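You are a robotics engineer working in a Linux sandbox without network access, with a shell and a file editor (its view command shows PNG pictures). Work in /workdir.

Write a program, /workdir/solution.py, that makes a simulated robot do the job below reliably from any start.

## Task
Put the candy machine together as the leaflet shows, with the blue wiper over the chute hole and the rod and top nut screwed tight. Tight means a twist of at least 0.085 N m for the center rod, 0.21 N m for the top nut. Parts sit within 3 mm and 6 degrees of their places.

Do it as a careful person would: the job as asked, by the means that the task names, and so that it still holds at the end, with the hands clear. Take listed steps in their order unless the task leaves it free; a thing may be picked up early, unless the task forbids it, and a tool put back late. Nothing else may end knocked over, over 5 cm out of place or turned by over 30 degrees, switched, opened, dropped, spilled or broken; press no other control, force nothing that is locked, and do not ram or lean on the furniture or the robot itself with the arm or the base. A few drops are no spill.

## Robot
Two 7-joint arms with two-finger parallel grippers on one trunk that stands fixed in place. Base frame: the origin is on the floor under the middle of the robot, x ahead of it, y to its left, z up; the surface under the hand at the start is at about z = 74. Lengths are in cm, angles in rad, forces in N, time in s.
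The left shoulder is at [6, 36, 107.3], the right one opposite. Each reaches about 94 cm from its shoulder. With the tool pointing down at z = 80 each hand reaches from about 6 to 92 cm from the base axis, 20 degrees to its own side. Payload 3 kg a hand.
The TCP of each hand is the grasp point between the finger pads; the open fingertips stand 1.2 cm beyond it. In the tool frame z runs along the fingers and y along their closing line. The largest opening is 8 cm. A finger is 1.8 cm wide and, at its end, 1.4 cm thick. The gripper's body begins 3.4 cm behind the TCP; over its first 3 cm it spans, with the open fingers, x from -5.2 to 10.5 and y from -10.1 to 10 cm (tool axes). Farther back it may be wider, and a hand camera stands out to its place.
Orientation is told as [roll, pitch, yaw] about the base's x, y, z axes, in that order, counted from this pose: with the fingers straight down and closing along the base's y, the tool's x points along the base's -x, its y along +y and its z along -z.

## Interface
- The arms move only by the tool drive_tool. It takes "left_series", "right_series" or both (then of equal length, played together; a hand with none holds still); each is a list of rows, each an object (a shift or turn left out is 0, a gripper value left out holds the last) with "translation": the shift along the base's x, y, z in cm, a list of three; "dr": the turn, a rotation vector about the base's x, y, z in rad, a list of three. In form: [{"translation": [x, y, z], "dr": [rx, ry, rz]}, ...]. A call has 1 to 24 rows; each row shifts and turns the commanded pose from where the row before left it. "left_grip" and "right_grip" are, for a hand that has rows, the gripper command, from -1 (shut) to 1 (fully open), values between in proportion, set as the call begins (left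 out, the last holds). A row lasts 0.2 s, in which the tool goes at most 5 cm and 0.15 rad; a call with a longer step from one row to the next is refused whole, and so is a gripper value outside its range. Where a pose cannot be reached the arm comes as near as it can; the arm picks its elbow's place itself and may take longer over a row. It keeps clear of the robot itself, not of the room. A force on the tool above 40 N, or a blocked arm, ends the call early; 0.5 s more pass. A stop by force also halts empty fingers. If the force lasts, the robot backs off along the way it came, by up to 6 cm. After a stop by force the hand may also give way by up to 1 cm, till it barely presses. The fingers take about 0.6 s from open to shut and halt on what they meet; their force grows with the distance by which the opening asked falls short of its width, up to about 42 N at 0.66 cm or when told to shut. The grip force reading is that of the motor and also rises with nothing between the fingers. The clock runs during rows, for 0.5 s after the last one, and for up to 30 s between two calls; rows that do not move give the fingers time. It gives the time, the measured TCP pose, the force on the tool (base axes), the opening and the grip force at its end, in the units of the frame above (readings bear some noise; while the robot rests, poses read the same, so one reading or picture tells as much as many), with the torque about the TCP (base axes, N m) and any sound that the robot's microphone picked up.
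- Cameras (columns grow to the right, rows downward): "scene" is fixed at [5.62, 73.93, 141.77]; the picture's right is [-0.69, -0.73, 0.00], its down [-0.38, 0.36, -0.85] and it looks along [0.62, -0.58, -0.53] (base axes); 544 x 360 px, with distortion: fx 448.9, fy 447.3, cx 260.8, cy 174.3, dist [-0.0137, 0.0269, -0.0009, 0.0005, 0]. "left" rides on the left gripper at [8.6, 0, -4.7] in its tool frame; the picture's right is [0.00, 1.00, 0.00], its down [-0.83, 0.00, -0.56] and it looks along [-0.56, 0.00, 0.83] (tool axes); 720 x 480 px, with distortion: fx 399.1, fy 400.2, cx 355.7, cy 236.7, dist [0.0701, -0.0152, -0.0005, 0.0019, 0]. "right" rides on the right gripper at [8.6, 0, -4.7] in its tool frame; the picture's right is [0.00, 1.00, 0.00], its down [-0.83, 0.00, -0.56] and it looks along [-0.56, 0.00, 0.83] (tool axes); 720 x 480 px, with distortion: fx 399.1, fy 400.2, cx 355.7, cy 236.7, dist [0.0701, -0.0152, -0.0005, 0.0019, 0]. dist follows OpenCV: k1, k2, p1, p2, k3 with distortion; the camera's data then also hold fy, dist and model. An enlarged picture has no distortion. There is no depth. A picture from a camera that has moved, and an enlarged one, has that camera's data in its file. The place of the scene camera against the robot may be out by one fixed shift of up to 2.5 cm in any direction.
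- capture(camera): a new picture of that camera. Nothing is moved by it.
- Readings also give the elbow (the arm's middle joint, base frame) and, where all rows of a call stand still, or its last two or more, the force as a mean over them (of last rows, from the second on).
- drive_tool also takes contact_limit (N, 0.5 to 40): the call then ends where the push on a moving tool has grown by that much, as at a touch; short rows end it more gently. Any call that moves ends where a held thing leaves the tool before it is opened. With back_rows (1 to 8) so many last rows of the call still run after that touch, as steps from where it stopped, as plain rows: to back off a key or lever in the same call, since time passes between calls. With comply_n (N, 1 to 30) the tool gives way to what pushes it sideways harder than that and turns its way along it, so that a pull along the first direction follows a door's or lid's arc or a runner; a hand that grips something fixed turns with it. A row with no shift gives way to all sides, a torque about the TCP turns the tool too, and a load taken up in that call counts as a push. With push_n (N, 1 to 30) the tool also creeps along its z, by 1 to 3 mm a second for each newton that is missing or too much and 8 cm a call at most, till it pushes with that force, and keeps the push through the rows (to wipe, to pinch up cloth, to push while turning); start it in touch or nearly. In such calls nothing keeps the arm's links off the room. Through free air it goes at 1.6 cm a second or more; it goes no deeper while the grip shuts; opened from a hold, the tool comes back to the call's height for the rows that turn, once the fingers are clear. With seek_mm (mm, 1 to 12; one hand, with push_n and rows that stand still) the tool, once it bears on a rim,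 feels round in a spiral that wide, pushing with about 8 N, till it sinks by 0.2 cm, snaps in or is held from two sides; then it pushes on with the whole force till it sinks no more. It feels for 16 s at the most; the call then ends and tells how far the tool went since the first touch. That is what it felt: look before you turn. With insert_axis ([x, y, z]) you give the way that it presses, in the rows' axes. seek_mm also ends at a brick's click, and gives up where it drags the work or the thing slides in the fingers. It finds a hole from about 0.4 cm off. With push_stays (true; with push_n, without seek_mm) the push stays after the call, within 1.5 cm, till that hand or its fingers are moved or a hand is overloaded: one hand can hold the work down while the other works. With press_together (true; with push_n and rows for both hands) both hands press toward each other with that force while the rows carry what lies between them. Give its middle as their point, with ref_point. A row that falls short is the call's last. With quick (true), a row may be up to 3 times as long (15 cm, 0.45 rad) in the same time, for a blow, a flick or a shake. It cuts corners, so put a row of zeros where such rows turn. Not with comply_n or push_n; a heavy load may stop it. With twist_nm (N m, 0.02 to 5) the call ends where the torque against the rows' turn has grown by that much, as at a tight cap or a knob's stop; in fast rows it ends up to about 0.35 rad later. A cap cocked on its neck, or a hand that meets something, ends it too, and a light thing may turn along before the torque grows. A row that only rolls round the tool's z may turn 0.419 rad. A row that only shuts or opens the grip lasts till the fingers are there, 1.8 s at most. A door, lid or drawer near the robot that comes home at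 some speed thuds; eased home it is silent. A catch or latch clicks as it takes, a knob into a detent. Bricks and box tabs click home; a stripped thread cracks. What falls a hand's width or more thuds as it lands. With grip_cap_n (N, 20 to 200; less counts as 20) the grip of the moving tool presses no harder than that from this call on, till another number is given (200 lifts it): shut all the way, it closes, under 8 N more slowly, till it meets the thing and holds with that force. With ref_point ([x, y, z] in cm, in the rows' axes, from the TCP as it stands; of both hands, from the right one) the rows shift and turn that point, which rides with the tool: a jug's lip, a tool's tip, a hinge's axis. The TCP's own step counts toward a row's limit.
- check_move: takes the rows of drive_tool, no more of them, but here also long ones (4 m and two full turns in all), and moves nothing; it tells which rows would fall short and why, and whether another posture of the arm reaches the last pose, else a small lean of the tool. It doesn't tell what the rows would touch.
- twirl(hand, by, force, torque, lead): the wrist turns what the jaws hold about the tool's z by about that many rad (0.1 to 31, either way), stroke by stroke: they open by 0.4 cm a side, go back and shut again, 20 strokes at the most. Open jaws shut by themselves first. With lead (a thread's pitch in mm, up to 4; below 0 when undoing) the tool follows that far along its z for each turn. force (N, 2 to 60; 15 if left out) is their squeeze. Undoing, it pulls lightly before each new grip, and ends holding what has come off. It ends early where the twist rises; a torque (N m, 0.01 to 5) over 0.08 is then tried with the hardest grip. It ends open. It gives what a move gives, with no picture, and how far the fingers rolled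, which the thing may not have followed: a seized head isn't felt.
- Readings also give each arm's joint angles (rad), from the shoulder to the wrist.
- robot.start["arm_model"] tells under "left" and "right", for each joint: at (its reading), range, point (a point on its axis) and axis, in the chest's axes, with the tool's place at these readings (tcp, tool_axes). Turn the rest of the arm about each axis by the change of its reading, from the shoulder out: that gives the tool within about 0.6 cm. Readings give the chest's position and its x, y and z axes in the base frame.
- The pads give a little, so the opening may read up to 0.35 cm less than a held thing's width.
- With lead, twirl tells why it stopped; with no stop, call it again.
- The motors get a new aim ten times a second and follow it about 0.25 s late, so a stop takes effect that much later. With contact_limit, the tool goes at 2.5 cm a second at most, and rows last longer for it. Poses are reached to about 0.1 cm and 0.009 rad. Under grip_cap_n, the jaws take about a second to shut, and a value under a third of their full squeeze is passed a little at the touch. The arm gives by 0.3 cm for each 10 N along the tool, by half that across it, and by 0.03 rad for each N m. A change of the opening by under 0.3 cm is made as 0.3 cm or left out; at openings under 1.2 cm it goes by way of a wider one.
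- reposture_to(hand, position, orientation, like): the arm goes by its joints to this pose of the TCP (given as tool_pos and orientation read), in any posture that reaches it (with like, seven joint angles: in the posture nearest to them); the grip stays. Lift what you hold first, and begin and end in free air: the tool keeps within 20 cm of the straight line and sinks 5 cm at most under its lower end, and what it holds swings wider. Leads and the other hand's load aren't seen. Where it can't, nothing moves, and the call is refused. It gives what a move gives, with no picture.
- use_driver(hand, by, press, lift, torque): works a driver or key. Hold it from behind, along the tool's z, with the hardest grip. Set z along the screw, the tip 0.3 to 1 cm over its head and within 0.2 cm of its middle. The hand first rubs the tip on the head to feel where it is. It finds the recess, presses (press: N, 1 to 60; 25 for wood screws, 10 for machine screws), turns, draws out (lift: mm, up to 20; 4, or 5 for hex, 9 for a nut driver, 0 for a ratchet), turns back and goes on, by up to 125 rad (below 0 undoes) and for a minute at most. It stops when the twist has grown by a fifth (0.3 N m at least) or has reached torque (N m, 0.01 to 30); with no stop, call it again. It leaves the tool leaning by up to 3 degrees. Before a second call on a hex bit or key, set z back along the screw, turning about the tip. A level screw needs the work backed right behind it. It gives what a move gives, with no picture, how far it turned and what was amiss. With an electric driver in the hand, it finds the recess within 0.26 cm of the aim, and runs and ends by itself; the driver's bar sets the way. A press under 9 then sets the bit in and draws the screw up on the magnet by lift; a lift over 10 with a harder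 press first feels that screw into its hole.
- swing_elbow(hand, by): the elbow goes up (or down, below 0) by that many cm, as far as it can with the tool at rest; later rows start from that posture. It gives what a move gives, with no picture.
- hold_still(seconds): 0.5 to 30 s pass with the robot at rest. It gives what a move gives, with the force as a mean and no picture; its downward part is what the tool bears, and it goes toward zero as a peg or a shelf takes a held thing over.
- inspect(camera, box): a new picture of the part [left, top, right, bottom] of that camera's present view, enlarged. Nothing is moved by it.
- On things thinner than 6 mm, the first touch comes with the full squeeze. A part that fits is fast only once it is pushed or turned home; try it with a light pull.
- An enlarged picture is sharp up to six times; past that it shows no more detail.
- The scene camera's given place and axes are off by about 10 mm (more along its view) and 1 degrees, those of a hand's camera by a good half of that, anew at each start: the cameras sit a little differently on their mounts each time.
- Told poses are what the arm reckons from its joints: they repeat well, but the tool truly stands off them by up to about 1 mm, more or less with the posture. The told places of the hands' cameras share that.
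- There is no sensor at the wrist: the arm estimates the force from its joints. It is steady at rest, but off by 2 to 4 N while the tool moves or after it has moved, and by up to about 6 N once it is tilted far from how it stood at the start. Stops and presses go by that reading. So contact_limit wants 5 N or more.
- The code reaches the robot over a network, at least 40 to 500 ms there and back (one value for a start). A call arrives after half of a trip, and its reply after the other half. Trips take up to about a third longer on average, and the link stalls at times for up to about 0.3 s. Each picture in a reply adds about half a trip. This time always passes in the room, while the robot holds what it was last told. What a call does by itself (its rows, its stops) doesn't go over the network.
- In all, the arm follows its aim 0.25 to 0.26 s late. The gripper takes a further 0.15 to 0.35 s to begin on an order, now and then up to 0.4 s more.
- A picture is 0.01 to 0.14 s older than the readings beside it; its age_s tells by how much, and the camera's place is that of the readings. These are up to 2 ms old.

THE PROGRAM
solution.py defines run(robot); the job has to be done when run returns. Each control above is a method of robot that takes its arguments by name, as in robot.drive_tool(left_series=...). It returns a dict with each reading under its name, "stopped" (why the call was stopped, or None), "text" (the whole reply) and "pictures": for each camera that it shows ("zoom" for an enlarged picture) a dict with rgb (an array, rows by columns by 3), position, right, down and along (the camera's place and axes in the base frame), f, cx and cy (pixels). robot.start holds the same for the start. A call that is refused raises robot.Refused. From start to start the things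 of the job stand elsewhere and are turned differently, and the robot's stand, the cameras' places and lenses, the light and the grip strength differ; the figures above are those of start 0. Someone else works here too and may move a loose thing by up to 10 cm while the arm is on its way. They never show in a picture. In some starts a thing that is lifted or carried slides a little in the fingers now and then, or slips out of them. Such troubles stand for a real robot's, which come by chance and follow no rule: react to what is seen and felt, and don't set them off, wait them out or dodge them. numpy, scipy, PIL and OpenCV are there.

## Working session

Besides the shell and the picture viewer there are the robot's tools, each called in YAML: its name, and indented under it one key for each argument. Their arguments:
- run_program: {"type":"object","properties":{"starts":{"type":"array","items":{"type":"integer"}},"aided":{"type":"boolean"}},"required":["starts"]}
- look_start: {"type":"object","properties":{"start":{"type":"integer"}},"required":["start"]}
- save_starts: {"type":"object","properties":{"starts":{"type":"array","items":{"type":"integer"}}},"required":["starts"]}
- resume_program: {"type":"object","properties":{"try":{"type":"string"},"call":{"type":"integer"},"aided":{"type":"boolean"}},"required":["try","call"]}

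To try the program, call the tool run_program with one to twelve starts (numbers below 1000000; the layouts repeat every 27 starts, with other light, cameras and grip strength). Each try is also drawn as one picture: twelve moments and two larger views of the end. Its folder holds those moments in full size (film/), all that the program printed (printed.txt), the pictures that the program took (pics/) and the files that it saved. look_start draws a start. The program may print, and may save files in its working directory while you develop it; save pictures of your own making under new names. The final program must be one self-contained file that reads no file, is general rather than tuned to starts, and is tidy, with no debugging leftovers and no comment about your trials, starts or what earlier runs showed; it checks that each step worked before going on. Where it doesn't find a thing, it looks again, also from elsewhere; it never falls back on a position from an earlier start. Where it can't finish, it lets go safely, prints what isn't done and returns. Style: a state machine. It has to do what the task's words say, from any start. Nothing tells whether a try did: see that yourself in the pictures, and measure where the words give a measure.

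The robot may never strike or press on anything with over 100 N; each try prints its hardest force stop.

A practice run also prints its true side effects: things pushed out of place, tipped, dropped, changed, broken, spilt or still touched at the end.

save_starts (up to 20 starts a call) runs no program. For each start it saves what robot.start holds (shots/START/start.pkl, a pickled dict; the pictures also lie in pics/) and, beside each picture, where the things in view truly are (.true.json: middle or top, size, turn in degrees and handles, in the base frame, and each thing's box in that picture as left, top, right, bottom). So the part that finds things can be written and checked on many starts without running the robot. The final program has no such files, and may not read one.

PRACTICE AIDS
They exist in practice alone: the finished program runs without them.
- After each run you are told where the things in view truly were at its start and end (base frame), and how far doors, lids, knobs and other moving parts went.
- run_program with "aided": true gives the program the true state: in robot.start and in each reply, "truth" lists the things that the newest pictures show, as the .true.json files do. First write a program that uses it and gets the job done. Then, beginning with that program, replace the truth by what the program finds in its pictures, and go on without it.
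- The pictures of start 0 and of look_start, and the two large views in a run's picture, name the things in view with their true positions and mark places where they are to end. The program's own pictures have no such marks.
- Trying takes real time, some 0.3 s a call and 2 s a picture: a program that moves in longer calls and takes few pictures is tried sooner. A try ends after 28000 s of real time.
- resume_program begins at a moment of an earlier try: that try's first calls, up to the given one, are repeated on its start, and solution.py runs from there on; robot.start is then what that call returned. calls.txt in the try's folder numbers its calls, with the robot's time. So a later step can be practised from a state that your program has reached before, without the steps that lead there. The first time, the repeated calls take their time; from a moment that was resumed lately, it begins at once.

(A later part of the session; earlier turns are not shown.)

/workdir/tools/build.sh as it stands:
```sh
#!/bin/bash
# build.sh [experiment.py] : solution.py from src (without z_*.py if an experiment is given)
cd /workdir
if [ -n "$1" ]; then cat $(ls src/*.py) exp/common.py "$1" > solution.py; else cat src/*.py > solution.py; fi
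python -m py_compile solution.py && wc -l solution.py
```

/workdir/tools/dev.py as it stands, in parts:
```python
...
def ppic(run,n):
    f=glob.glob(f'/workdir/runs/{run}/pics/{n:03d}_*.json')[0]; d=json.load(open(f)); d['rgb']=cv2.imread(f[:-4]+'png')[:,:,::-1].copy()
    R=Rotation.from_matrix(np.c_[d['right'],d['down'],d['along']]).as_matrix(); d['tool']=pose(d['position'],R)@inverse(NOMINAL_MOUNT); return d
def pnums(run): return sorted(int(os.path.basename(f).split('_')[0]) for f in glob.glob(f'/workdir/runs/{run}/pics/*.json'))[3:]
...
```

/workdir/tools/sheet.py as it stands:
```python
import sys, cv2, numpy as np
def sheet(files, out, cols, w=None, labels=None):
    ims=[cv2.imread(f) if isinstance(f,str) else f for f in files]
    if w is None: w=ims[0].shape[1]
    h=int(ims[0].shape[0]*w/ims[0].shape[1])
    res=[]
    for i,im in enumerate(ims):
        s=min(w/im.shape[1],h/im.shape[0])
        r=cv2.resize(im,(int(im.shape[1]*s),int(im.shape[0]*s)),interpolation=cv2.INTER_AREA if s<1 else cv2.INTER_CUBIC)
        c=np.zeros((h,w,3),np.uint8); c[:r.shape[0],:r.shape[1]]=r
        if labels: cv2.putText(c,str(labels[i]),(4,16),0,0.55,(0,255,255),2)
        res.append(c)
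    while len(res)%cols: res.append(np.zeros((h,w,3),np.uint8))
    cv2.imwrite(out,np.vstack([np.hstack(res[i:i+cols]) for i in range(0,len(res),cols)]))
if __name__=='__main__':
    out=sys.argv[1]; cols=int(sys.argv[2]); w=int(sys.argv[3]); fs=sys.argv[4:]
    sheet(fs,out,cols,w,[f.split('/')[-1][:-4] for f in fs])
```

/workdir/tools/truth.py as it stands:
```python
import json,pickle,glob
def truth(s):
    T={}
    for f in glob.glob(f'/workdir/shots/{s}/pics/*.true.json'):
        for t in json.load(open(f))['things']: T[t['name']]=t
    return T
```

```bash
cd /workdir && tools/build.sh && cmp solution.py /tmp/solution_055.py && echo plain restored; for d in runs/058_*; do echo -n "$(basename $d) "; for p in rod nut; do echo -n "$p: $(grep "TWIST $p" $d/log.txt | tail -4 | awk '{printf "%s ",$4}') | "; done; echo "repost $(grep -c reposture_to $d/log.txt) leant $(grep -c leant $d/log.txt)"; done; grep -n "== PICK rod" -A16 runs/058_start1034/log.txt | cut -c1-200;  grep -n "== PICK nut" -A16 runs/058_start1034/log.txt | cut -c1-200; grep SEAT runs/058_start1034/log.txt
```

```text
2405 solution.py
plain restored
058_start1023 rod: 0.14 0.17 0.19 0.22  | nut: 0.18 0.22 -0.06 0.37  | repost 1 leant 0
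058_start1030 rod: 0.19 0.09 0.08 0.20  | nut: -0.04 0.45 0.04 0.23  | repost 1 leant 0
058_start1034 rod: 0.08 0.10 0.24 0.25  | nut: 0.25 0.28 0.25 0.08  | repost 0 leant 0
058_start1035 rod: 0.12 0.23 0.29 0.32  | nut: 0.30 0.28 0.29 0.40  | repost 1 leant 0
058_start1038 rod: 0.14 0.11 0.09 0.22  | nut: 0.19 0.30 0.33 0.29  | repost 0 leant 0
058_start1046 rod: 0.11 0.11 0.23 0.26  | nut: 0.13 -0.06 0.38 0.27  | repost 0 leant 0
058_start1047 rod: 0.06 0.14 0.21 0.09  | nut: 0.21 0.25 0.24 0.30  | repost 1 leant 0
058_start1048 rod: 0.20 0.21 0.15 0.19  | nut: 0.28 0.54 0.29 0.04  | repost 1 leant 0
058_start1049 rod: 0.24 0.09 0.16 0.10  | nut: 0.20 0.21 0.31 0.34  | repost 0 leant 0
058_start1050 rod: 0.05 0.12 0.19 0.29  | nut: 0.23 0.21 0.31 0.34  | repost 1 leant 0
271:== PICK rod call 267 t=484
272- > pick rod
273- > reach_round rod
274-    r drive1 right_grip=-0.19999999999999996 c268 t=488 at [77.37  4.24 91.69] w=3.22 g=0 F=[ 0.8  0.5 -2.3] M=[0.07 0.15 0.02] e=-10 off [ 0.02 -0.04 -0.06]  
275-    r drive22  c270 t=494 at [ 79.41 -32.13  88.02] w=3.22 g=0 F=[0.9 0.6 0.3] M=[-0.01  0.32  0.09] e=-5 off [ 0.04 -0.05 -0.04]  
276-    r go True [ 79.4 -32.1  88.1] lean 20 yaw 79 off 0.07 swing 5 j=[ 0.2  0.9 -0.1  1.2 -0.2  1.2 -1.1]
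277-  refine rod v[49] s=0.70 [ 78.971 -34.178  74.604] lean 0.6@59 yaw 3.6 d [ 0.071 -0.049  0.077] r [-0.4  0.   0. ] (0.2s)
278-  search rod v[49] s=0.76 [ 78.973 -34.202  74.779] lean 0.4@68 yaw 3.0 d [ 0.072 -0.074  0.252] r [-0.2 -0.1 -0.6] (1.1s)
279-    r drive9 contact_limit=7.0 c273 t=500 at [ 79.16 -33.62  83.86] w=3.22 g=0 F=[ 0.1  0.3 -0.2] M=[-0.12  0.19  0.13] e=-5 off [ 0.05 -0.03 -0.05]  
280-    r drive3 contact_limit=7.0 c274 t=502 at [ 79.09 -33.88  83.31] w=3.22 g=0 F=[-0.2  1.   0.3] M=[-0.01  0.14  0.19] e=-5 off [ 0.07 -0.07  0.06]  
281-    r drive3 contact_limit=7.0 c275 t=503 at [ 79.03 -34.02  82.83] w=3.22 g=0 F=[ 0.7  0.1 -1.6] M=[-0.14  0.28  0.12] e=-5 off [ 0.06 -0.1  -0.  ]  
282-    r drive3 contact_limit=7.0 c276 t=504 at [ 79.01 -34.01  82.5 ] w=3.22 g=0 F=[ 0.1 -0.2 -0.7] M=[-0.04  0.16  0.09] e=-5 off [ 0.05  0.01 -0.  ]  
283-    r drive1 right_grip=-1.0 grip_cap_n=40 c277 t=506 at [ 79.04 -34.1   82.5 ] w=1.37 g=44 F=[ 0.3 -0.4 -0.8] M=[-0.09  0.1   0.05] e=-5 off [ 0.08 -0.08  0.  ]  
284- > lift_clear
285-    r drive9 contact_limit=15 c278 t=508 at [ 78.98 -34.14  85.  ] w=1.37 g=44 F=[ 1.1  0.5 -3.1] M=[-0.17  0.23  0.17] e=-5 off [ 0.02 -0.12  0.  ]  
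286-    r drive4  c279 t=510 at [ 79.19 -33.1   88.82] w=1.37 g=44 F=[ 1.1  0.6 -1.4] M=[-0.11  0.16  0.02] e=-5 off [ 0.01 -0.09  0.01]  
287-  refine rod v[50] s=0.84 [ 79.148 -33.104  80.895] lean 0.4@-0 yaw 3.9 d [ 0.027  0.074 -0.029] r [0.5 0.1 0.2] (0.1s)
589:== PICK nut call 513 t=1039
590- > pick nut
591- > reach_round nut
592-    r drive1 right_grip=0.1499999999999999 c514 t=1043 at [ 59.02 -34.01 115.27] w=4.54 g=0 F=[ 1.4 -1.6 -1.3] M=[0.1  0.36 0.11] e=-0 off [ 0.02 -0.01 -0.03]  
593-    l drive11  c516 t=1047 at [ 59.03  34.05 115.23] w=6.94 g=0 F=[ 0.8 -0.7 -0.9] M=[0.01 0.25 0.07] e=-0 off [ 0.03  0.05 -0.07]  
594-    l go True [ 59.   34.  115.3] lean 6 yaw -25 off 0.09 swing 0 j=[ 0.1 -0.  -0.1  1.9 -0.   1.4 -0.4]
595-    r drive12  c518 t=1051 at [ 84.45 -35.    81.31] w=4.54 g=0 F=[ 0.8 -1.1 -1.9] M=[ 0.2   0.19 -0.01] e=0 off [-0.07 -0.02 -0.01]  
596-    r go True [ 84.5 -35.   81.3] lean 22 yaw 40 off 0.08 swing 6 j=[ 0.   1.  -0.   1.3  0.5  0.6 -1. ]
597-  refine nut v[80] s=0.92 [ 86.176 -33.594  73.99 ] lean 0.2@-19 yaw -5.3 d [-0.089 -0.058  0.098] r [-0.9  1.4 -0. ] (0.2s)
598-  search nut v[80] s=0.92 [ 86.162 -33.605  73.998] lean 0.3@7 yaw -13.0 d [-0.103 -0.069  0.106] r [-1.   1.6 -7.7] (1.0s)
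599-    r drive9 contact_limit=7.0 c521 t=1056 at [ 85.73 -33.94  77.27] w=4.54 g=0 F=[ 0.8  0.3 -0.5] M=[0.07 0.19 0.13] e=-0 off [-0.03  0.01  0.03]  
600-    r drive3 contact_limit=7.0 c522 t=1058 at [ 85.98 -33.75  76.59] w=4.54 g=0 F=[ 1.6 -0.2 -1.6] M=[0.05 0.25 0.05] e=-0 off [0.   0.04 0.01]  
601-    r drive3 contact_limit=7.0 c523 t=1059 at [ 86.1  -33.73  76.35] w=4.56 g=1 F=[-1.1 -0.4  1.4] M=[0.14 0.26 0.13] e=-0 off [ 0.01 -0.02  0.18]  
602-    r drive4 contact_limit=7.0 c524 t=1061 at [ 86.18 -33.7   76.34] w=4.56 g=0 F=[-2.9 -2.   6.5] M=[0.18 0.47 0.18] e=-0 off [ 0.01 -0.11  0.5 ]  
603-    r drive1 right_grip=-1.0 grip_cap_n=40 c525 t=1062 at [ 86.25 -33.55  76.35] w=2.66 g=44 F=[-0.4  2.3  5.8] M=[ 0.07  0.29 -0.01] e=-0 off [0.08 0.04 0.51]  
604- > lift_clear
605-    r drive5 contact_limit=15 c526 t=1064 at [ 86.14 -33.59  77.31] w=2.66 g=44 F=[-0.1  0.8 -2.9] M=[-0.05  0.07  0.07] e=-0 off [-0.03  0.   -0.03]  
  SEAT gear [0.065 0.012 0.006]
  SEAT wheel [ 0.105 -0.009  0.007]
  SEAT wiper [ 0.04  -0.018  0.031]
  SEAT rod [0.022 0.728 0.004]
  SEAT rod [0.042 0.033 0.003]
  SEAT globe [ 0.114 -0.082  0.05 ]
  SEAT lid [0.04  0.064 0.003]
  SEAT nut [0.162 0.599 0.007]
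  SEAT nut [0.032 0.059 0.004]
  SEAT dish [0.02  0.022 0.001]
```

run_program:
  starts: [1051,1052,1053,1054,1055,1056,1057,1058,1059,1060,1061,1062]

```text
start 1051: the program ran to its end; ended at 1427 s after 817 calls; force stops 0; side effects: none; picture: runs/059_start1051/film.png
truly, at the start (base frame, cm): drive gear middle [64.2, -10.8, 76.3], turned -71.0 degrees; portion wheel middle [76.7, -15.2, 76.1], turned 107.0 degrees; wiper middle [70.0, -31.0, 75.8], turned -13.0 degrees; globe middle [73.3, 46.0, 80.5], turned 113.0 degrees; globe lid middle [81.9, 27.1, 75.7], turned 37.0 degrees; catch dish middle [70.4, 29.6, 75.9], turned 125.0 degrees; center rod middle [79.6, -30.0, 80.3], turned 12.0 degrees; top nut middle [82.8, -24.7, 76.0], turned -77.0 degrees; candy machine base middle [75.8, 5.2, 80.5], turned -90.0 degrees; candy machine handle middle [79.0, -1.6, 78.1], turned to -720.0 degrees (shut -720.0, open 720.0); globe board middle [72.7, 35.1, 74.4], turned -80.0 degrees; wheel board middle [72.4, -20.3, 75.1], turned -78.0 degrees
truly, at the end (base frame, cm): portion wheel middle [79.1, 5.2, 83.0], turned 150.0 degrees; wiper middle [77.5, 5.2, 85.1], turned -90.0 degrees; globe middle [79.0, 5.1, 89.2], turned -23.0 degrees; globe lid middle [79.0, 5.2, 95.0], turned 45.0 degrees; catch dish middle [69.7, 5.1, 76.0], turned -123.0 degrees; center rod middle [79.0, 5.2, 91.5], turned 144.0 degrees; top nut middle [79.0, 5.2, 96.9], turned -107.0 degrees; globe board middle [72.7, 35.1, 74.4], turned -80.0 degrees
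truly, parts that move: candy machine handle turns from -720 (shut) to 720 (open) degrees: -720 at the start, -720 to -720 on the way, -720 at the end

start 1052: the program ran to its end; ended at 1323 s after 720 calls; force stops 0; side effects: none; picture: runs/059_start1052/film.png
truly, at the start (base frame, cm): drive gear middle [69.7, -25.7, 76.3], turned 7.0 degrees; portion wheel middle [75.4, -10.3, 76.1], turned 20.0 degrees; wiper middle [63.7, -9.2, 75.8], turned -92.0 degrees; globe middle [73.0, 35.3, 80.5], turned 80.0 degrees; globe lid middle [76.9, 18.6, 75.7], turned -105.0 degrees; catch dish middle [60.0, 23.4, 75.6], turned 90.0 degrees; center rod middle [75.3, -32.6, 80.3], turned -5.0 degrees; top nut middle [78.9, -22.2, 76.0], turned 161.0 degrees; wheel board middle [71.3, -21.3, 75.1], turned -95.0 degrees; candy machine base middle [70.8, 5.2, 80.5], turned -90.0 degrees; globe board middle [70.5, 31.4, 74.4], turned -86.0 degrees; candy machine handle middle [74.0, -1.6, 78.1], turned to -720.0 degrees (shut -720.0, open 720.0)
truly, at the end (base frame, cm): portion wheel middle [74.0, 5.3, 83.0], turned -30.0 degrees; wiper middle [72.5, 5.3, 85.1], turned -90.0 degrees; globe middle [74.0, 5.4, 89.2], turned -42.0 degrees; globe lid middle [74.0, 5.3, 95.0], turned 138.0 degrees; catch dish middle [64.6, 5.3, 76.0], turned -59.0 degrees; center rod middle [74.0, 5.3, 91.5], turned 131.0 degrees; top nut middle [74.0, 5.3, 96.9], turned -164.0 degrees; globe board middle [70.5, 31.4, 74.4], turned -86.0 degrees; wheel board middle [71.2, -21.3, 75.1], turned -95.0 degrees
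truly, parts that move: candy machine handle turns from -720 (shut) to 720 (open) degrees: -720 at the start, -720 to -720 on the way, -720 at the end

start 1053: the program ran to its end; ended at 1444 s after 887 calls; force stops 0; side effects: none; picture: runs/059_start1053/film.png
truly, at the start (base frame, cm): drive gear middle [59.2, -18.5, 76.3], turned -175.0 degrees; portion wheel middle [67.2, -5.4, 76.1], turned 81.0 degrees; wiper middle [67.3, -31.2, 75.8], turned -75.0 degrees; globe middle [73.5, 50.7, 80.5], turned 146.0 degrees; globe lid middle [73.6, 23.8, 75.7], turned 106.0 degrees; catch dish middle [60.3, 25.9, 75.9], turned -144.0 degrees; center rod middle [74.1, -28.4, 80.3], turned 2.0 degrees; top nut middle [80.1, 0.3, 75.1], turned 89.0 degrees; candy machine base middle [70.8, 10.2, 80.5], turned -90.0 degrees; candy machine handle middle [74.0, 3.4, 78.1], turned to -720.0 degrees (shut -720.0, open 720.0); globe board middle [67.5, 38.5, 74.4], turned -92.0 degrees; candy machine leaflet middle [93.8, 14.1, 87.3], turned -91.0 degrees; wheel board middle [68.6, -17.6, 75.1], turned -88.0 degrees
truly, at the end (base frame, cm): portion wheel middle [74.0, 10.1, 83.0], turned 90.0 degrees; wiper middle [72.4, 10.1, 85.1], turned -90.0 degrees; globe middle [74.1, 10.1, 89.2], turned -95.0 degrees; globe lid middle [74.1, 10.1, 95.0], turned -87.0 degrees; catch dish middle [64.7, 10.3, 76.0], turned 62.0 degrees; center rod middle [74.0, 10.1, 91.5], turned 118.0 degrees; top nut middle [74.0, 10.1, 96.9], turned -56.0 degrees; globe board middle [67.5, 38.5, 74.4], turned -92.0 degrees
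truly, parts that move: candy machine handle turns from -720 (shut) to 720 (open) degrees: -720 at the start, -720 to -720 on the way, -720 at the end
fit: the dish slipped out of the fingers

start 1054: the program ran to its end; ended at 1438 s after 866 calls; force stops 0; side effects: none; picture: runs/059_start1054/film.png
truly, at the start (base frame, cm): portion wheel middle [46.9, -53.5, 76.1], turned 93.0 degrees; wiper middle [26.7, -63.3, 75.8], turned -41.0 degrees; globe middle [87.2, -8.7, 80.5], turned 85.0 degrees; globe lid middle [69.4, -18.8, 75.7], turned -92.0 degrees; catch dish middle [81.9, -26.9, 75.9], turned -79.0 degrees; center rod middle [35.4, -67.9, 80.3], turned -50.0 degrees; top nut middle [33.5, -71.7, 76.0], turned 102.0 degrees; candy machine handle middle [58.3, -46.4, 78.1], turned to -720.0 degrees (shut -720.0, open 720.0); wheel board middle [40.7, -57.0, 75.1], turned -140.0 degrees; candy machine base middle [60.8, -39.3, 80.5], turned -135.0 degrees; globe board middle [77.0, -19.7, 74.4], turned -143.0 degrees; candy machine leaflet middle [77.2, -55.5, 87.3], turned -133.0 degrees
truly, at the end (base frame, cm): portion wheel middle [63.2, -41.4, 83.0], turned 44.0 degrees; wiper middle [62.1, -40.3, 85.1], turned -135.0 degrees; globe middle [63.3, -41.4, 89.2], turned 153.0 degrees; globe lid middle [63.2, -41.4, 95.0], turned 103.0 degrees; catch dish middle [56.6, -34.8, 76.0], turned -159.0 degrees; center rod middle [63.2, -41.5, 91.5], turned 88.0 degrees; top nut middle [63.2, -41.5, 96.9], turned 152.0 degrees; candy machine base middle [60.9, -39.2, 80.5], turned -135.0 degrees; candy machine handle middle [58.4, -46.3, 78.1], turned to -720.0 degrees (shut -720.0, open 720.0); candy machine leaflet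 middle [77.2, -55.5, 87.3], turned -133.0 degrees
truly, parts that move: candy machine handle turns from -720 (shut) to 720 (open) degrees: -720 at the start, -720 to -720 on the way, -720 at the end
pick: the wiper slipped out of the fingers
fit: the right hand was stopped on its way: stopped in row 16 (right hand): the held thing left the tool; the commanded pose is now the measured one
recover: the dish slipped out of the fingers
fit: the dish does not go down into its seat
fit: the dish slipped out of the fingers

start 1055: the program ran to its end; ended at 1342 s after 798 calls; force stops 0; side effects: none; picture: runs/059_start1055/film.png
truly, at the start (base frame, cm): drive gear middle [81.4, -18.1, 75.9], turned -108.0 degrees; portion wheel middle [58.2, -5.0, 75.9], turned 99.0 degrees; wiper middle [67.6, -27.1, 75.8], turned -19.0 degrees; globe middle [76.2, 49.1, 80.5], turned 115.0 degrees; globe lid middle [75.7, 28.7, 75.7], turned 142.0 degrees; catch dish middle [61.6, 30.9, 75.9], turned -98.0 degrees; center rod middle [74.8, -27.3, 80.3], turned 0.0 degrees; top nut middle [84.2, -1.5, 75.1], turned 101.0 degrees; candy machine base middle [70.8, 10.2, 80.5], turned -90.0 degrees; wheel board middle [69.8, -16.3, 75.1], turned -90.0 degrees; candy machine handle middle [74.0, 3.4, 78.1], turned to -720.0 degrees (shut -720.0, open 720.0)
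truly, at the end (base frame, cm): portion wheel middle [74.0, 10.0, 83.0], turned -91.0 degrees; wiper middle [72.5, 10.1, 85.1], turned -90.0 degrees; globe middle [74.1, 10.1, 89.2], turned 36.0 degrees; globe lid middle [74.1, 10.1, 95.0], turned -8.0 degrees; catch dish middle [64.6, 10.2, 76.0], turned -169.0 degrees; center rod middle [74.0, 10.1, 91.5], turned 130.0 degrees; top nut middle [74.0, 10.1, 96.9], turned 51.0 degrees; globe board middle [68.8, 41.0, 74.4], turned -94.0 degrees
truly, parts that move: candy machine handle turns from -720 (shut) to 720 (open) degrees: -720 at the start, -720 to -720 on the way, -720 at the end

start 1056: the program ran to its end; ended at 1795 s after 893 calls; force stops 0; side effects: none; picture: runs/059_start1056/film.png
truly, at the start (base frame, cm): drive gear middle [78.4, -11.9, 76.3], turned 47.0 degrees; portion wheel middle [64.6, -9.0, 76.1], turned 79.0 degrees; wiper middle [68.5, -37.8, 75.5], turned -90.0 degrees; globe middle [65.9, 41.2, 80.5], turned -18.0 degrees; globe lid middle [80.6, 30.4, 75.7], turned -38.0 degrees; catch dish middle [65.6, 21.1, 75.9], turned 172.0 degrees; center rod middle [79.2, -31.6, 80.3], turned 3.0 degrees; top nut middle [86.1, -36.8, 75.1], turned -162.0 degrees; candy machine base middle [75.8, 5.2, 80.5], turned -90.0 degrees; candy machine handle middle [79.0, -1.6, 78.1], turned to -720.0 degrees (shut -720.0, open 720.0); globe board middle [74.4, 33.7, 74.4], turned -93.0 degrees; wheel board middle [73.7, -20.8, 75.1], turned -87.0 degrees; candy machine leaflet middle [97.7, 6.5, 87.3], turned -88.0 degrees
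truly, at the end (base frame, cm): portion wheel middle [79.2, 5.2, 83.0], turned 88.0 degrees; wiper middle [77.6, 5.2, 85.1], turned -91.0 degrees; globe middle [79.2, 5.2, 89.2], turned -153.0 degrees; globe lid middle [79.2, 5.2, 95.0], turned 163.0 degrees; catch dish middle [69.8, 5.4, 76.0], turned 155.0 degrees; center rod middle [79.1, 5.2, 91.5], turned 134.0 degrees; top nut middle [79.1, 5.2, 96.9], turned -180.0 degrees; globe board middle [74.4, 33.7, 74.4], turned -93.0 degrees
truly, parts that move: candy machine handle turns from -720 (shut) to 720 (open) degrees: -720 at the start, -720 to -720 on the way, -720 at the end
pick: the globe slipped out of the fingers
fit: the lid slipped out of the fingers

start 1057: the program ran to its end; ended at 1623 s after 732 calls; force stops 0; side effects: none; picture: runs/059_start1057/film.png
truly, at the start (base frame, cm): drive gear middle [78.2, -3.8, 76.1], turned 24.0 degrees; portion wheel middle [75.2, -18.9, 76.1], turned -20.0 degrees; wiper middle [62.8, -31.8, 75.8], turned -101.0 degrees; globe middle [81.1, 47.4, 80.4], turned -37.0 degrees; globe lid middle [74.5, 22.8, 75.7], turned 155.0 degrees; catch dish middle [58.1, 36.8, 75.7], turned -107.0 degrees; center rod middle [76.2, -28.1, 80.3], turned 9.0 degrees; top nut middle [61.4, -10.9, 76.0], turned -37.0 degrees; candy machine base middle [70.8, 10.2, 80.5], turned -90.0 degrees; wheel board middle [69.6, -18.0, 75.1], turned -81.0 degrees; candy machine handle middle [74.0, 3.4, 78.1], turned to -720.0 degrees (shut -720.0, open 720.0); globe board middle [69.1, 38.4, 74.4], turned -96.0 degrees
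truly, at the end (base frame, cm): portion wheel middle [74.0, 10.3, 83.0], turned 88.0 degrees; wiper middle [72.4, 10.2, 85.1], turned -90.0 degrees; globe middle [73.9, 10.2, 89.2], turned -84.0 degrees; globe lid middle [74.0, 10.2, 95.0], turned -175.0 degrees; catch dish middle [64.7, 10.2, 76.0], turned 104.0 degrees; center rod middle [74.0, 10.2, 91.5], turned 150.0 degrees; top nut middle [74.0, 10.2, 96.9], turned 8.0 degrees; globe board middle [69.1, 38.4, 74.4], turned -96.0 degrees
truly, parts that move: candy machine handle turns from -720 (shut) to 720 (open) degrees: -720 at the start, -720 to -720 on the way, -720 at the end

start 1058: the program ran to its end; ended at 1302 s after 765 calls; force stops 0; side effects: none; picture: runs/059_start1058/film.png
truly, at the start (base frame, cm): drive gear middle [58.4, -6.5, 76.3], turned 111.0 degrees; portion wheel middle [75.8, -17.0, 76.1], turned 104.0 degrees; wiper middle [63.3, -38.8, 75.4], turned 17.0 degrees; globe middle [68.4, 47.8, 80.5], turned -26.0 degrees; globe lid middle [76.0, 17.5, 75.6], turned -178.0 degrees; catch dish middle [66.3, 28.9, 75.9], turned 28.0 degrees; center rod middle [71.8, -32.7, 80.3], turned -2.0 degrees; top nut middle [81.0, -29.3, 75.1], turned 103.0 degrees; candy machine base middle [70.8, 5.2, 80.5], turned -90.0 degrees; candy machine handle middle [74.0, -1.6, 78.1], turned to -720.0 degrees (shut -720.0, open 720.0); wheel board middle [67.2, -21.6, 75.1], turned -92.0 degrees; globe board middle [72.1, 33.4, 74.4], turned -89.0 degrees; candy machine leaflet middle [95.2, 5.9, 87.3], turned -90.0 degrees
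truly, at the end (base frame, cm): drive gear middle [74.0, 5.3, 82.4], turned -150.0 degrees; portion wheel middle [74.0, 5.3, 83.0], turned -151.0 degrees; wiper middle [72.4, 5.3, 85.1], turned -90.0 degrees; globe middle [74.0, 5.3, 89.2], turned 175.0 degrees; globe lid middle [74.0, 5.3, 95.0], turned -175.0 degrees; catch dish middle [64.5, 5.3, 76.0], turned -132.0 degrees; center rod middle [74.0, 5.2, 91.5], turned 116.0 degrees; top nut middle [74.0, 5.2, 96.9], turned -18.0 degrees; globe board middle [72.1, 33.4, 74.4], turned -89.0 degrees; wheel board middle [67.2, -21.6, 75.1], turned -92.0 degrees
truly, parts that move: candy machine handle turns from -720 (shut) to 720 (open) degrees: -720 at the start, -720 to -720 on the way, -720 at the end
check: the dish is 1.14 cm beside its seat, 0.08 cm above it and 0 degrees off

start 1059: the program ran to its end; ended at 1306 s after 792 calls; force stops 0; side effects: none; picture: runs/059_start1059/film.png
truly, at the start (base frame, cm): drive gear middle [74.6, -41.9, 75.9], turned 81.0 degrees; portion wheel middle [77.2, -18.8, 76.1], turned 21.0 degrees; wiper middle [63.0, -41.5, 75.6], turned -178.0 degrees; globe middle [83.6, 32.8, 80.2], turned 166.0 degrees; globe lid middle [80.4, 15.1, 75.7], turned -75.0 degrees; catch dish middle [69.6, 12.9, 75.9], turned -103.0 degrees; center rod middle [77.7, -35.1, 80.3], turned 9.0 degrees; top nut middle [82.0, -35.2, 76.0], turned 74.0 degrees; candy machine base middle [75.8, 0.2, 80.5], turned -90.0 degrees; globe board middle [71.9, 24.6, 74.4], turned -85.0 degrees; candy machine handle middle [79.0, -6.6, 78.1], turned to -720.0 degrees (shut -720.0, open 720.0); wheel board middle [71.0, -25.0, 75.1], turned -81.0 degrees
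truly, at the end (base frame, cm): drive gear middle [79.1, 0.2, 82.4], turned -150.0 degrees; portion wheel middle [79.1, 0.2, 83.0], turned 150.0 degrees; wiper middle [77.6, 0.2, 85.1], turned -90.0 degrees; globe middle [79.1, 0.2, 89.2], turned 90.0 degrees; globe lid middle [79.0, 0.2, 95.0], turned -55.0 degrees; catch dish middle [69.7, 0.2, 76.0], turned 2.0 degrees; center rod middle [79.1, 0.2, 91.5], turned 171.0 degrees; top nut middle [79.1, 0.2, 96.9], turned -60.0 degrees; wheel board middle [71.0, -25.0, 75.1], turned -81.0 degrees; globe board middle [71.9, 24.6, 74.4], turned -85.0 degrees
truly, parts that move: candy machine handle turns from -720 (shut) to 720 (open) degrees: -720 at the start, -720 to -720 on the way, -720 at the end

start 1060: the program ran to its end; ended at 1791 s after 858 calls; force stops 0; side effects: none; picture: runs/059_start1060/film.png
truly, at the start (base frame, cm): drive gear middle [85.2, -28.0, 76.2], turned 3.0 degrees; portion wheel middle [81.7, -11.1, 76.1], turned -19.0 degrees; wiper middle [71.0, -35.1, 75.8], turned 127.0 degrees; globe middle [70.1, 39.9, 80.5], turned 81.0 degrees; globe lid middle [79.6, 24.8, 75.7], turned -58.0 degrees; catch dish middle [83.2, 33.4, 75.9], turned 136.0 degrees; center rod middle [79.8, -33.9, 80.3], turned 3.0 degrees; top nut middle [69.6, -17.7, 76.0], turned 174.0 degrees; wheel board middle [74.3, -23.1, 75.1], turned -87.0 degrees
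truly, at the end (base frame, cm): drive gear middle [79.1, 5.1, 82.4], turned 34.0 degrees; portion wheel middle [79.1, 5.1, 83.0], turned -30.0 degrees; wiper middle [77.6, 5.2, 85.1], turned -91.0 degrees; globe middle [79.1, 5.2, 89.2], turned -78.0 degrees; globe lid middle [79.1, 5.2, 95.0], turned 153.0 degrees; catch dish middle [69.7, 5.2, 76.0], turned 105.0 degrees; center rod middle [79.1, 5.2, 91.5], turned 128.0 degrees; top nut middle [79.1, 5.2, 96.9], turned -140.0 degrees; globe board middle [74.0, 33.3, 74.4], turned -101.0 degrees; wheel board middle [74.3, -23.1, 75.1], turned -87.0 degrees
truly, parts that move: candy machine handle turns from -720 (shut) to 720 (open) degrees: -720 at the start, -720 to -720 on the way, -720 at the end
check: the wheel is 0.10 cm beside its seat, -0.02 cm above it and 6 degrees off

start 1061: the program ran to its end; ended at 1600 s after 905 calls; force stops 0; side effects: none; picture: runs/059_start1061/film.png
truly, at the start (base frame, cm): drive gear middle [76.9, -28.2, 76.3], turned -137.0 degrees; portion wheel middle [78.5, -14.1, 76.1], turned 177.0 degrees; wiper middle [64.9, -37.0, 75.8], turned -17.0 degrees; globe middle [72.6, 47.9, 80.5], turned 94.0 degrees; globe lid middle [81.0, 22.0, 75.7], turned 61.0 degrees; catch dish middle [69.1, 23.4, 75.9], turned -20.0 degrees; center rod middle [79.0, -34.1, 80.3], turned 2.0 degrees; top nut middle [86.2, -33.6, 75.1], turned -86.0 degrees; candy machine base middle [75.8, 5.2, 80.5], turned -90.0 degrees; candy machine handle middle [79.0, -1.6, 78.1], turned to -720.0 degrees (shut -720.0, open 720.0); wheel board middle [73.6, -23.3, 75.1], turned -88.0 degrees
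truly, at the end (base frame, cm): drive gear middle [79.1, 5.2, 82.4], turned -29.0 degrees; portion wheel middle [79.1, 5.2, 83.0], turned -149.0 degrees; wiper middle [77.5, 5.2, 85.1], turned -90.0 degrees; globe middle [79.0, 5.1, 89.2], turned -42.0 degrees; globe lid middle [79.0, 5.1, 95.0], turned 90.0 degrees; catch dish middle [69.6, 5.3, 76.0], turned -80.0 degrees; center rod middle [79.1, 5.2, 91.5], turned 139.0 degrees; top nut middle [79.1, 5.2, 96.9], turned -132.0 degrees; globe board middle [76.2, 35.3, 74.4], turned -99.0 degrees; wheel board middle [74.4, -24.0, 75.2], turned -88.0 degrees
truly, parts that move: candy machine handle turns from -720 (shut) to 720 (open) degrees: -720 at the start, -720 to -720 on the way, -720 at the end
pick: the globe slipped out of the fingers
pick: the hand touched something on its way to the nut
fit: the dish slipped out of the fingers

start 1062: the program ran to its end; ended at 1513 s after 889 calls; force stops 0; side effects: none; picture: runs/059_start1062/film.png
truly, at the start (base frame, cm): drive gear middle [58.1, -29.1, 76.1], turned 34.0 degrees; portion wheel middle [74.0, -17.5, 76.1], turned -21.0 degrees; wiper middle [69.7, -39.7, 75.8], turned -26.0 degrees; globe middle [76.1, 44.5, 80.4], turned -153.0 degrees; globe lid middle [63.0, 39.3, 75.7], turned 87.0 degrees; catch dish middle [70.3, 14.5, 75.9], turned -47.0 degrees; center rod middle [76.4, -38.0, 80.3], turned 13.0 degrees; top nut middle [71.4, -30.2, 76.0], turned -121.0 degrees; candy machine base middle [70.8, 0.2, 80.5], turned -90.0 degrees; wheel board middle [69.0, -28.4, 75.1], turned -77.0 degrees; candy machine handle middle [74.0, -6.6, 78.1], turned to -720.0 degrees (shut -720.0, open 720.0); globe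 board middle [71.6, 28.9, 74.4], turned -85.0 degrees; candy machine leaflet middle [94.6, 0.2, 87.3], turned -90.0 degrees
truly, at the end (base frame, cm): drive gear middle [74.1, 0.2, 82.4], turned 149.0 degrees; portion wheel middle [74.1, 0.2, 83.0], turned -151.0 degrees; wiper middle [72.5, 0.2, 85.1], turned -90.0 degrees; globe middle [74.1, 0.2, 89.2], turned 115.0 degrees; globe lid middle [74.1, 0.2, 95.0], turned -72.0 degrees; catch dish middle [64.5, 0.4, 76.0], turned 75.0 degrees; center rod middle [74.0, 0.2, 91.5], turned 104.0 degrees; top nut middle [74.0, 0.2, 96.9], turned -149.0 degrees; wheel board middle [69.0, -28.4, 75.1], turned -77.0 degrees; globe board middle [71.6, 28.9, 74.4], turned -85.0 degrees
truly, parts that move: candy machine handle turns from -720 (shut) to 720 (open) degrees: -720 at the start, -720 to -720 on the way, -720 at the end
pick: the wheel is no longer where it was
```

```bash
cd /workdir; cat > /tmp/t.py <<'EOF'
from dev import *
ims=[];lab=[]
for s in range(1051,1063):
    run=f'059_start{s}'; N=pnums(run); gaps=[b for a,b in zip(N,N[1:]) if b-a>45]
    for n in (gaps[-1],N[-1]): ims.append(ppic(run,n)['rgb'][:,:,::-1]); lab.append(f'{s} {n}')
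sheet(ims,'/tmp/o.png',6,270,lab)
EOF
tools/py /tmp/t.py; cmp solution.py runs/059_start1062/solution.py && cmp solution.py runs/055_start1035/solution.py && echo "same file as in both batches"; grep -n -i -E "open\(|pickle|imwrite|\.save\(|truth|debug|todo|trial|start [0-9]" solution.py; grep -n "print(" solution.py; head -32 solution.py; cat runs/055_*/printed.txt runs/059_*/printed.txt | sed 's/^[a-z_]*: //' | sed -E 's/the (gear|wheel|wiper|rod|globe|lid|nut|dish)/the X/' | cut -c1-50 | sort | uniq -c; grep -l slipped runs/055_*/printed.txt runs/059_*/printed.txt | wc -l
```

```text
same file as in both batches
2267:                print(f'{state.name.lower()}: {trouble}')
2397:                    print(f'finish: {trouble}')
2400:                print(f'not done: the {part.name} is not {"screwed tight" if part.placed else "in its place"}')
"""Assembles the candy machine of the leaflet with a two-armed robot.

Every part is found by fitting a model of its edges to hand camera pictures. The
same fit tells how a part sits in the fingers and whether it ended in its place.
Lengths are in cm and angles in rad; a pose is a 4 x 4 matrix.
"""
import copy
import itertools
from collections import Counter, namedtuple
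from contextlib import suppress
from dataclasses import dataclass, replace
from enum import Enum, auto
from functools import cached_property

import cv2
import numpy as np
from scipy.spatial.transform import Rotation

UP = np.array([0.0, 0.0, 1.0])
OVERTURN = np.diag([1.0, -1.0, -1.0, 1.0])
rad = np.radians
norm = np.linalg.norm
inverse = np.linalg.inv


# ---------------------------------------------------------------- geometry

def unit(v):
    return v / np.maximum(norm(v, axis=-1, keepdims=True), 1e-9)


def dot(a, b):
      2 the X does not go down into its seat
      1 the X is 0.10 cm beside its seat, -0.02 cm above i
      1 the X is 0.13 cm beside its seat, 0.22 cm above it
      1 the X is 1.14 cm beside its seat, 0.08 cm above it
      3 the X is no longer where it was
      1 the X is not in the fingers as it should be
     17 the X slipped out of the fingers
      1 the base is no longer where it was
      1 the fingers missed the X
      1 the hand touched something on its way to the X
      1 the right hand was stopped on its way: stopped in 
9
```

View /tmp/o.png

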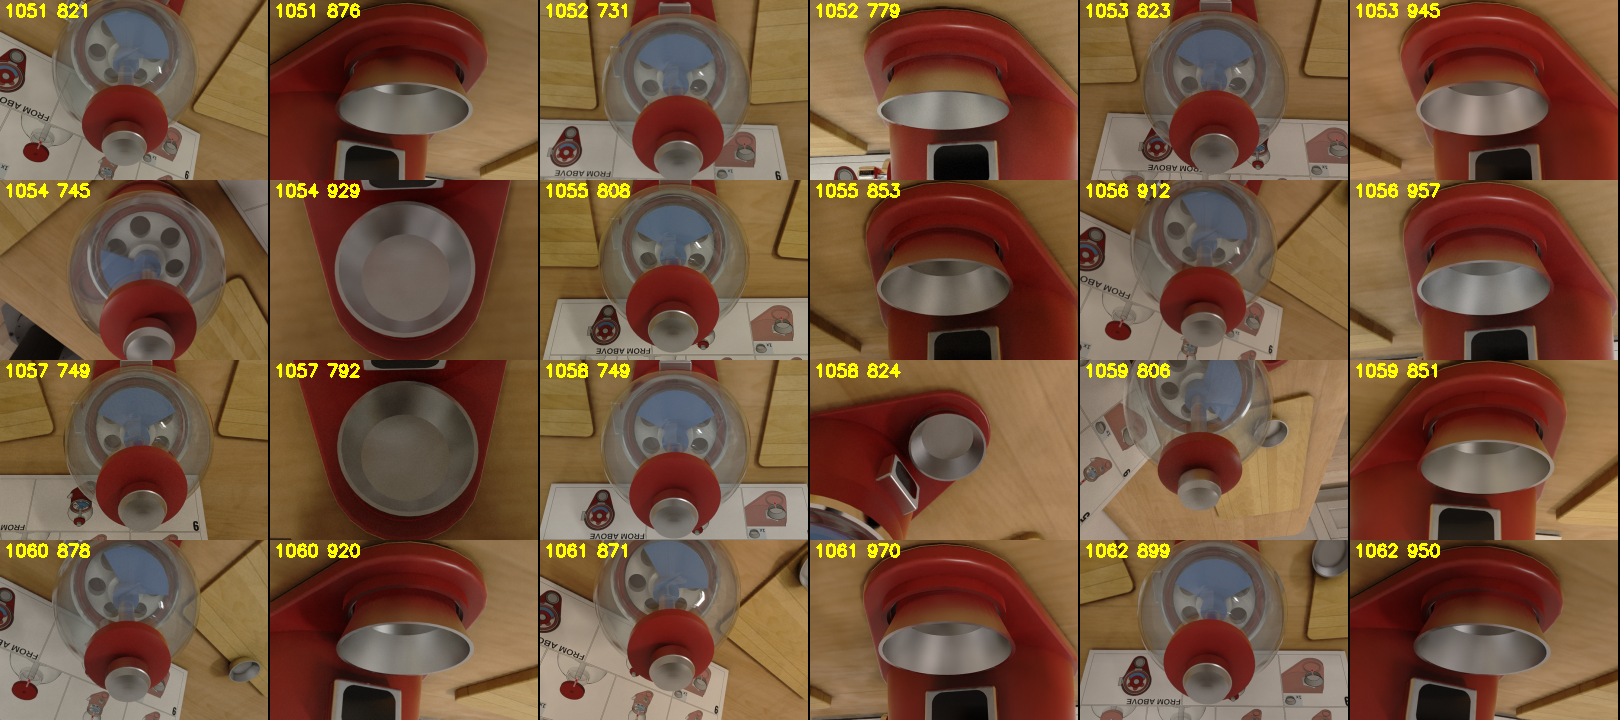

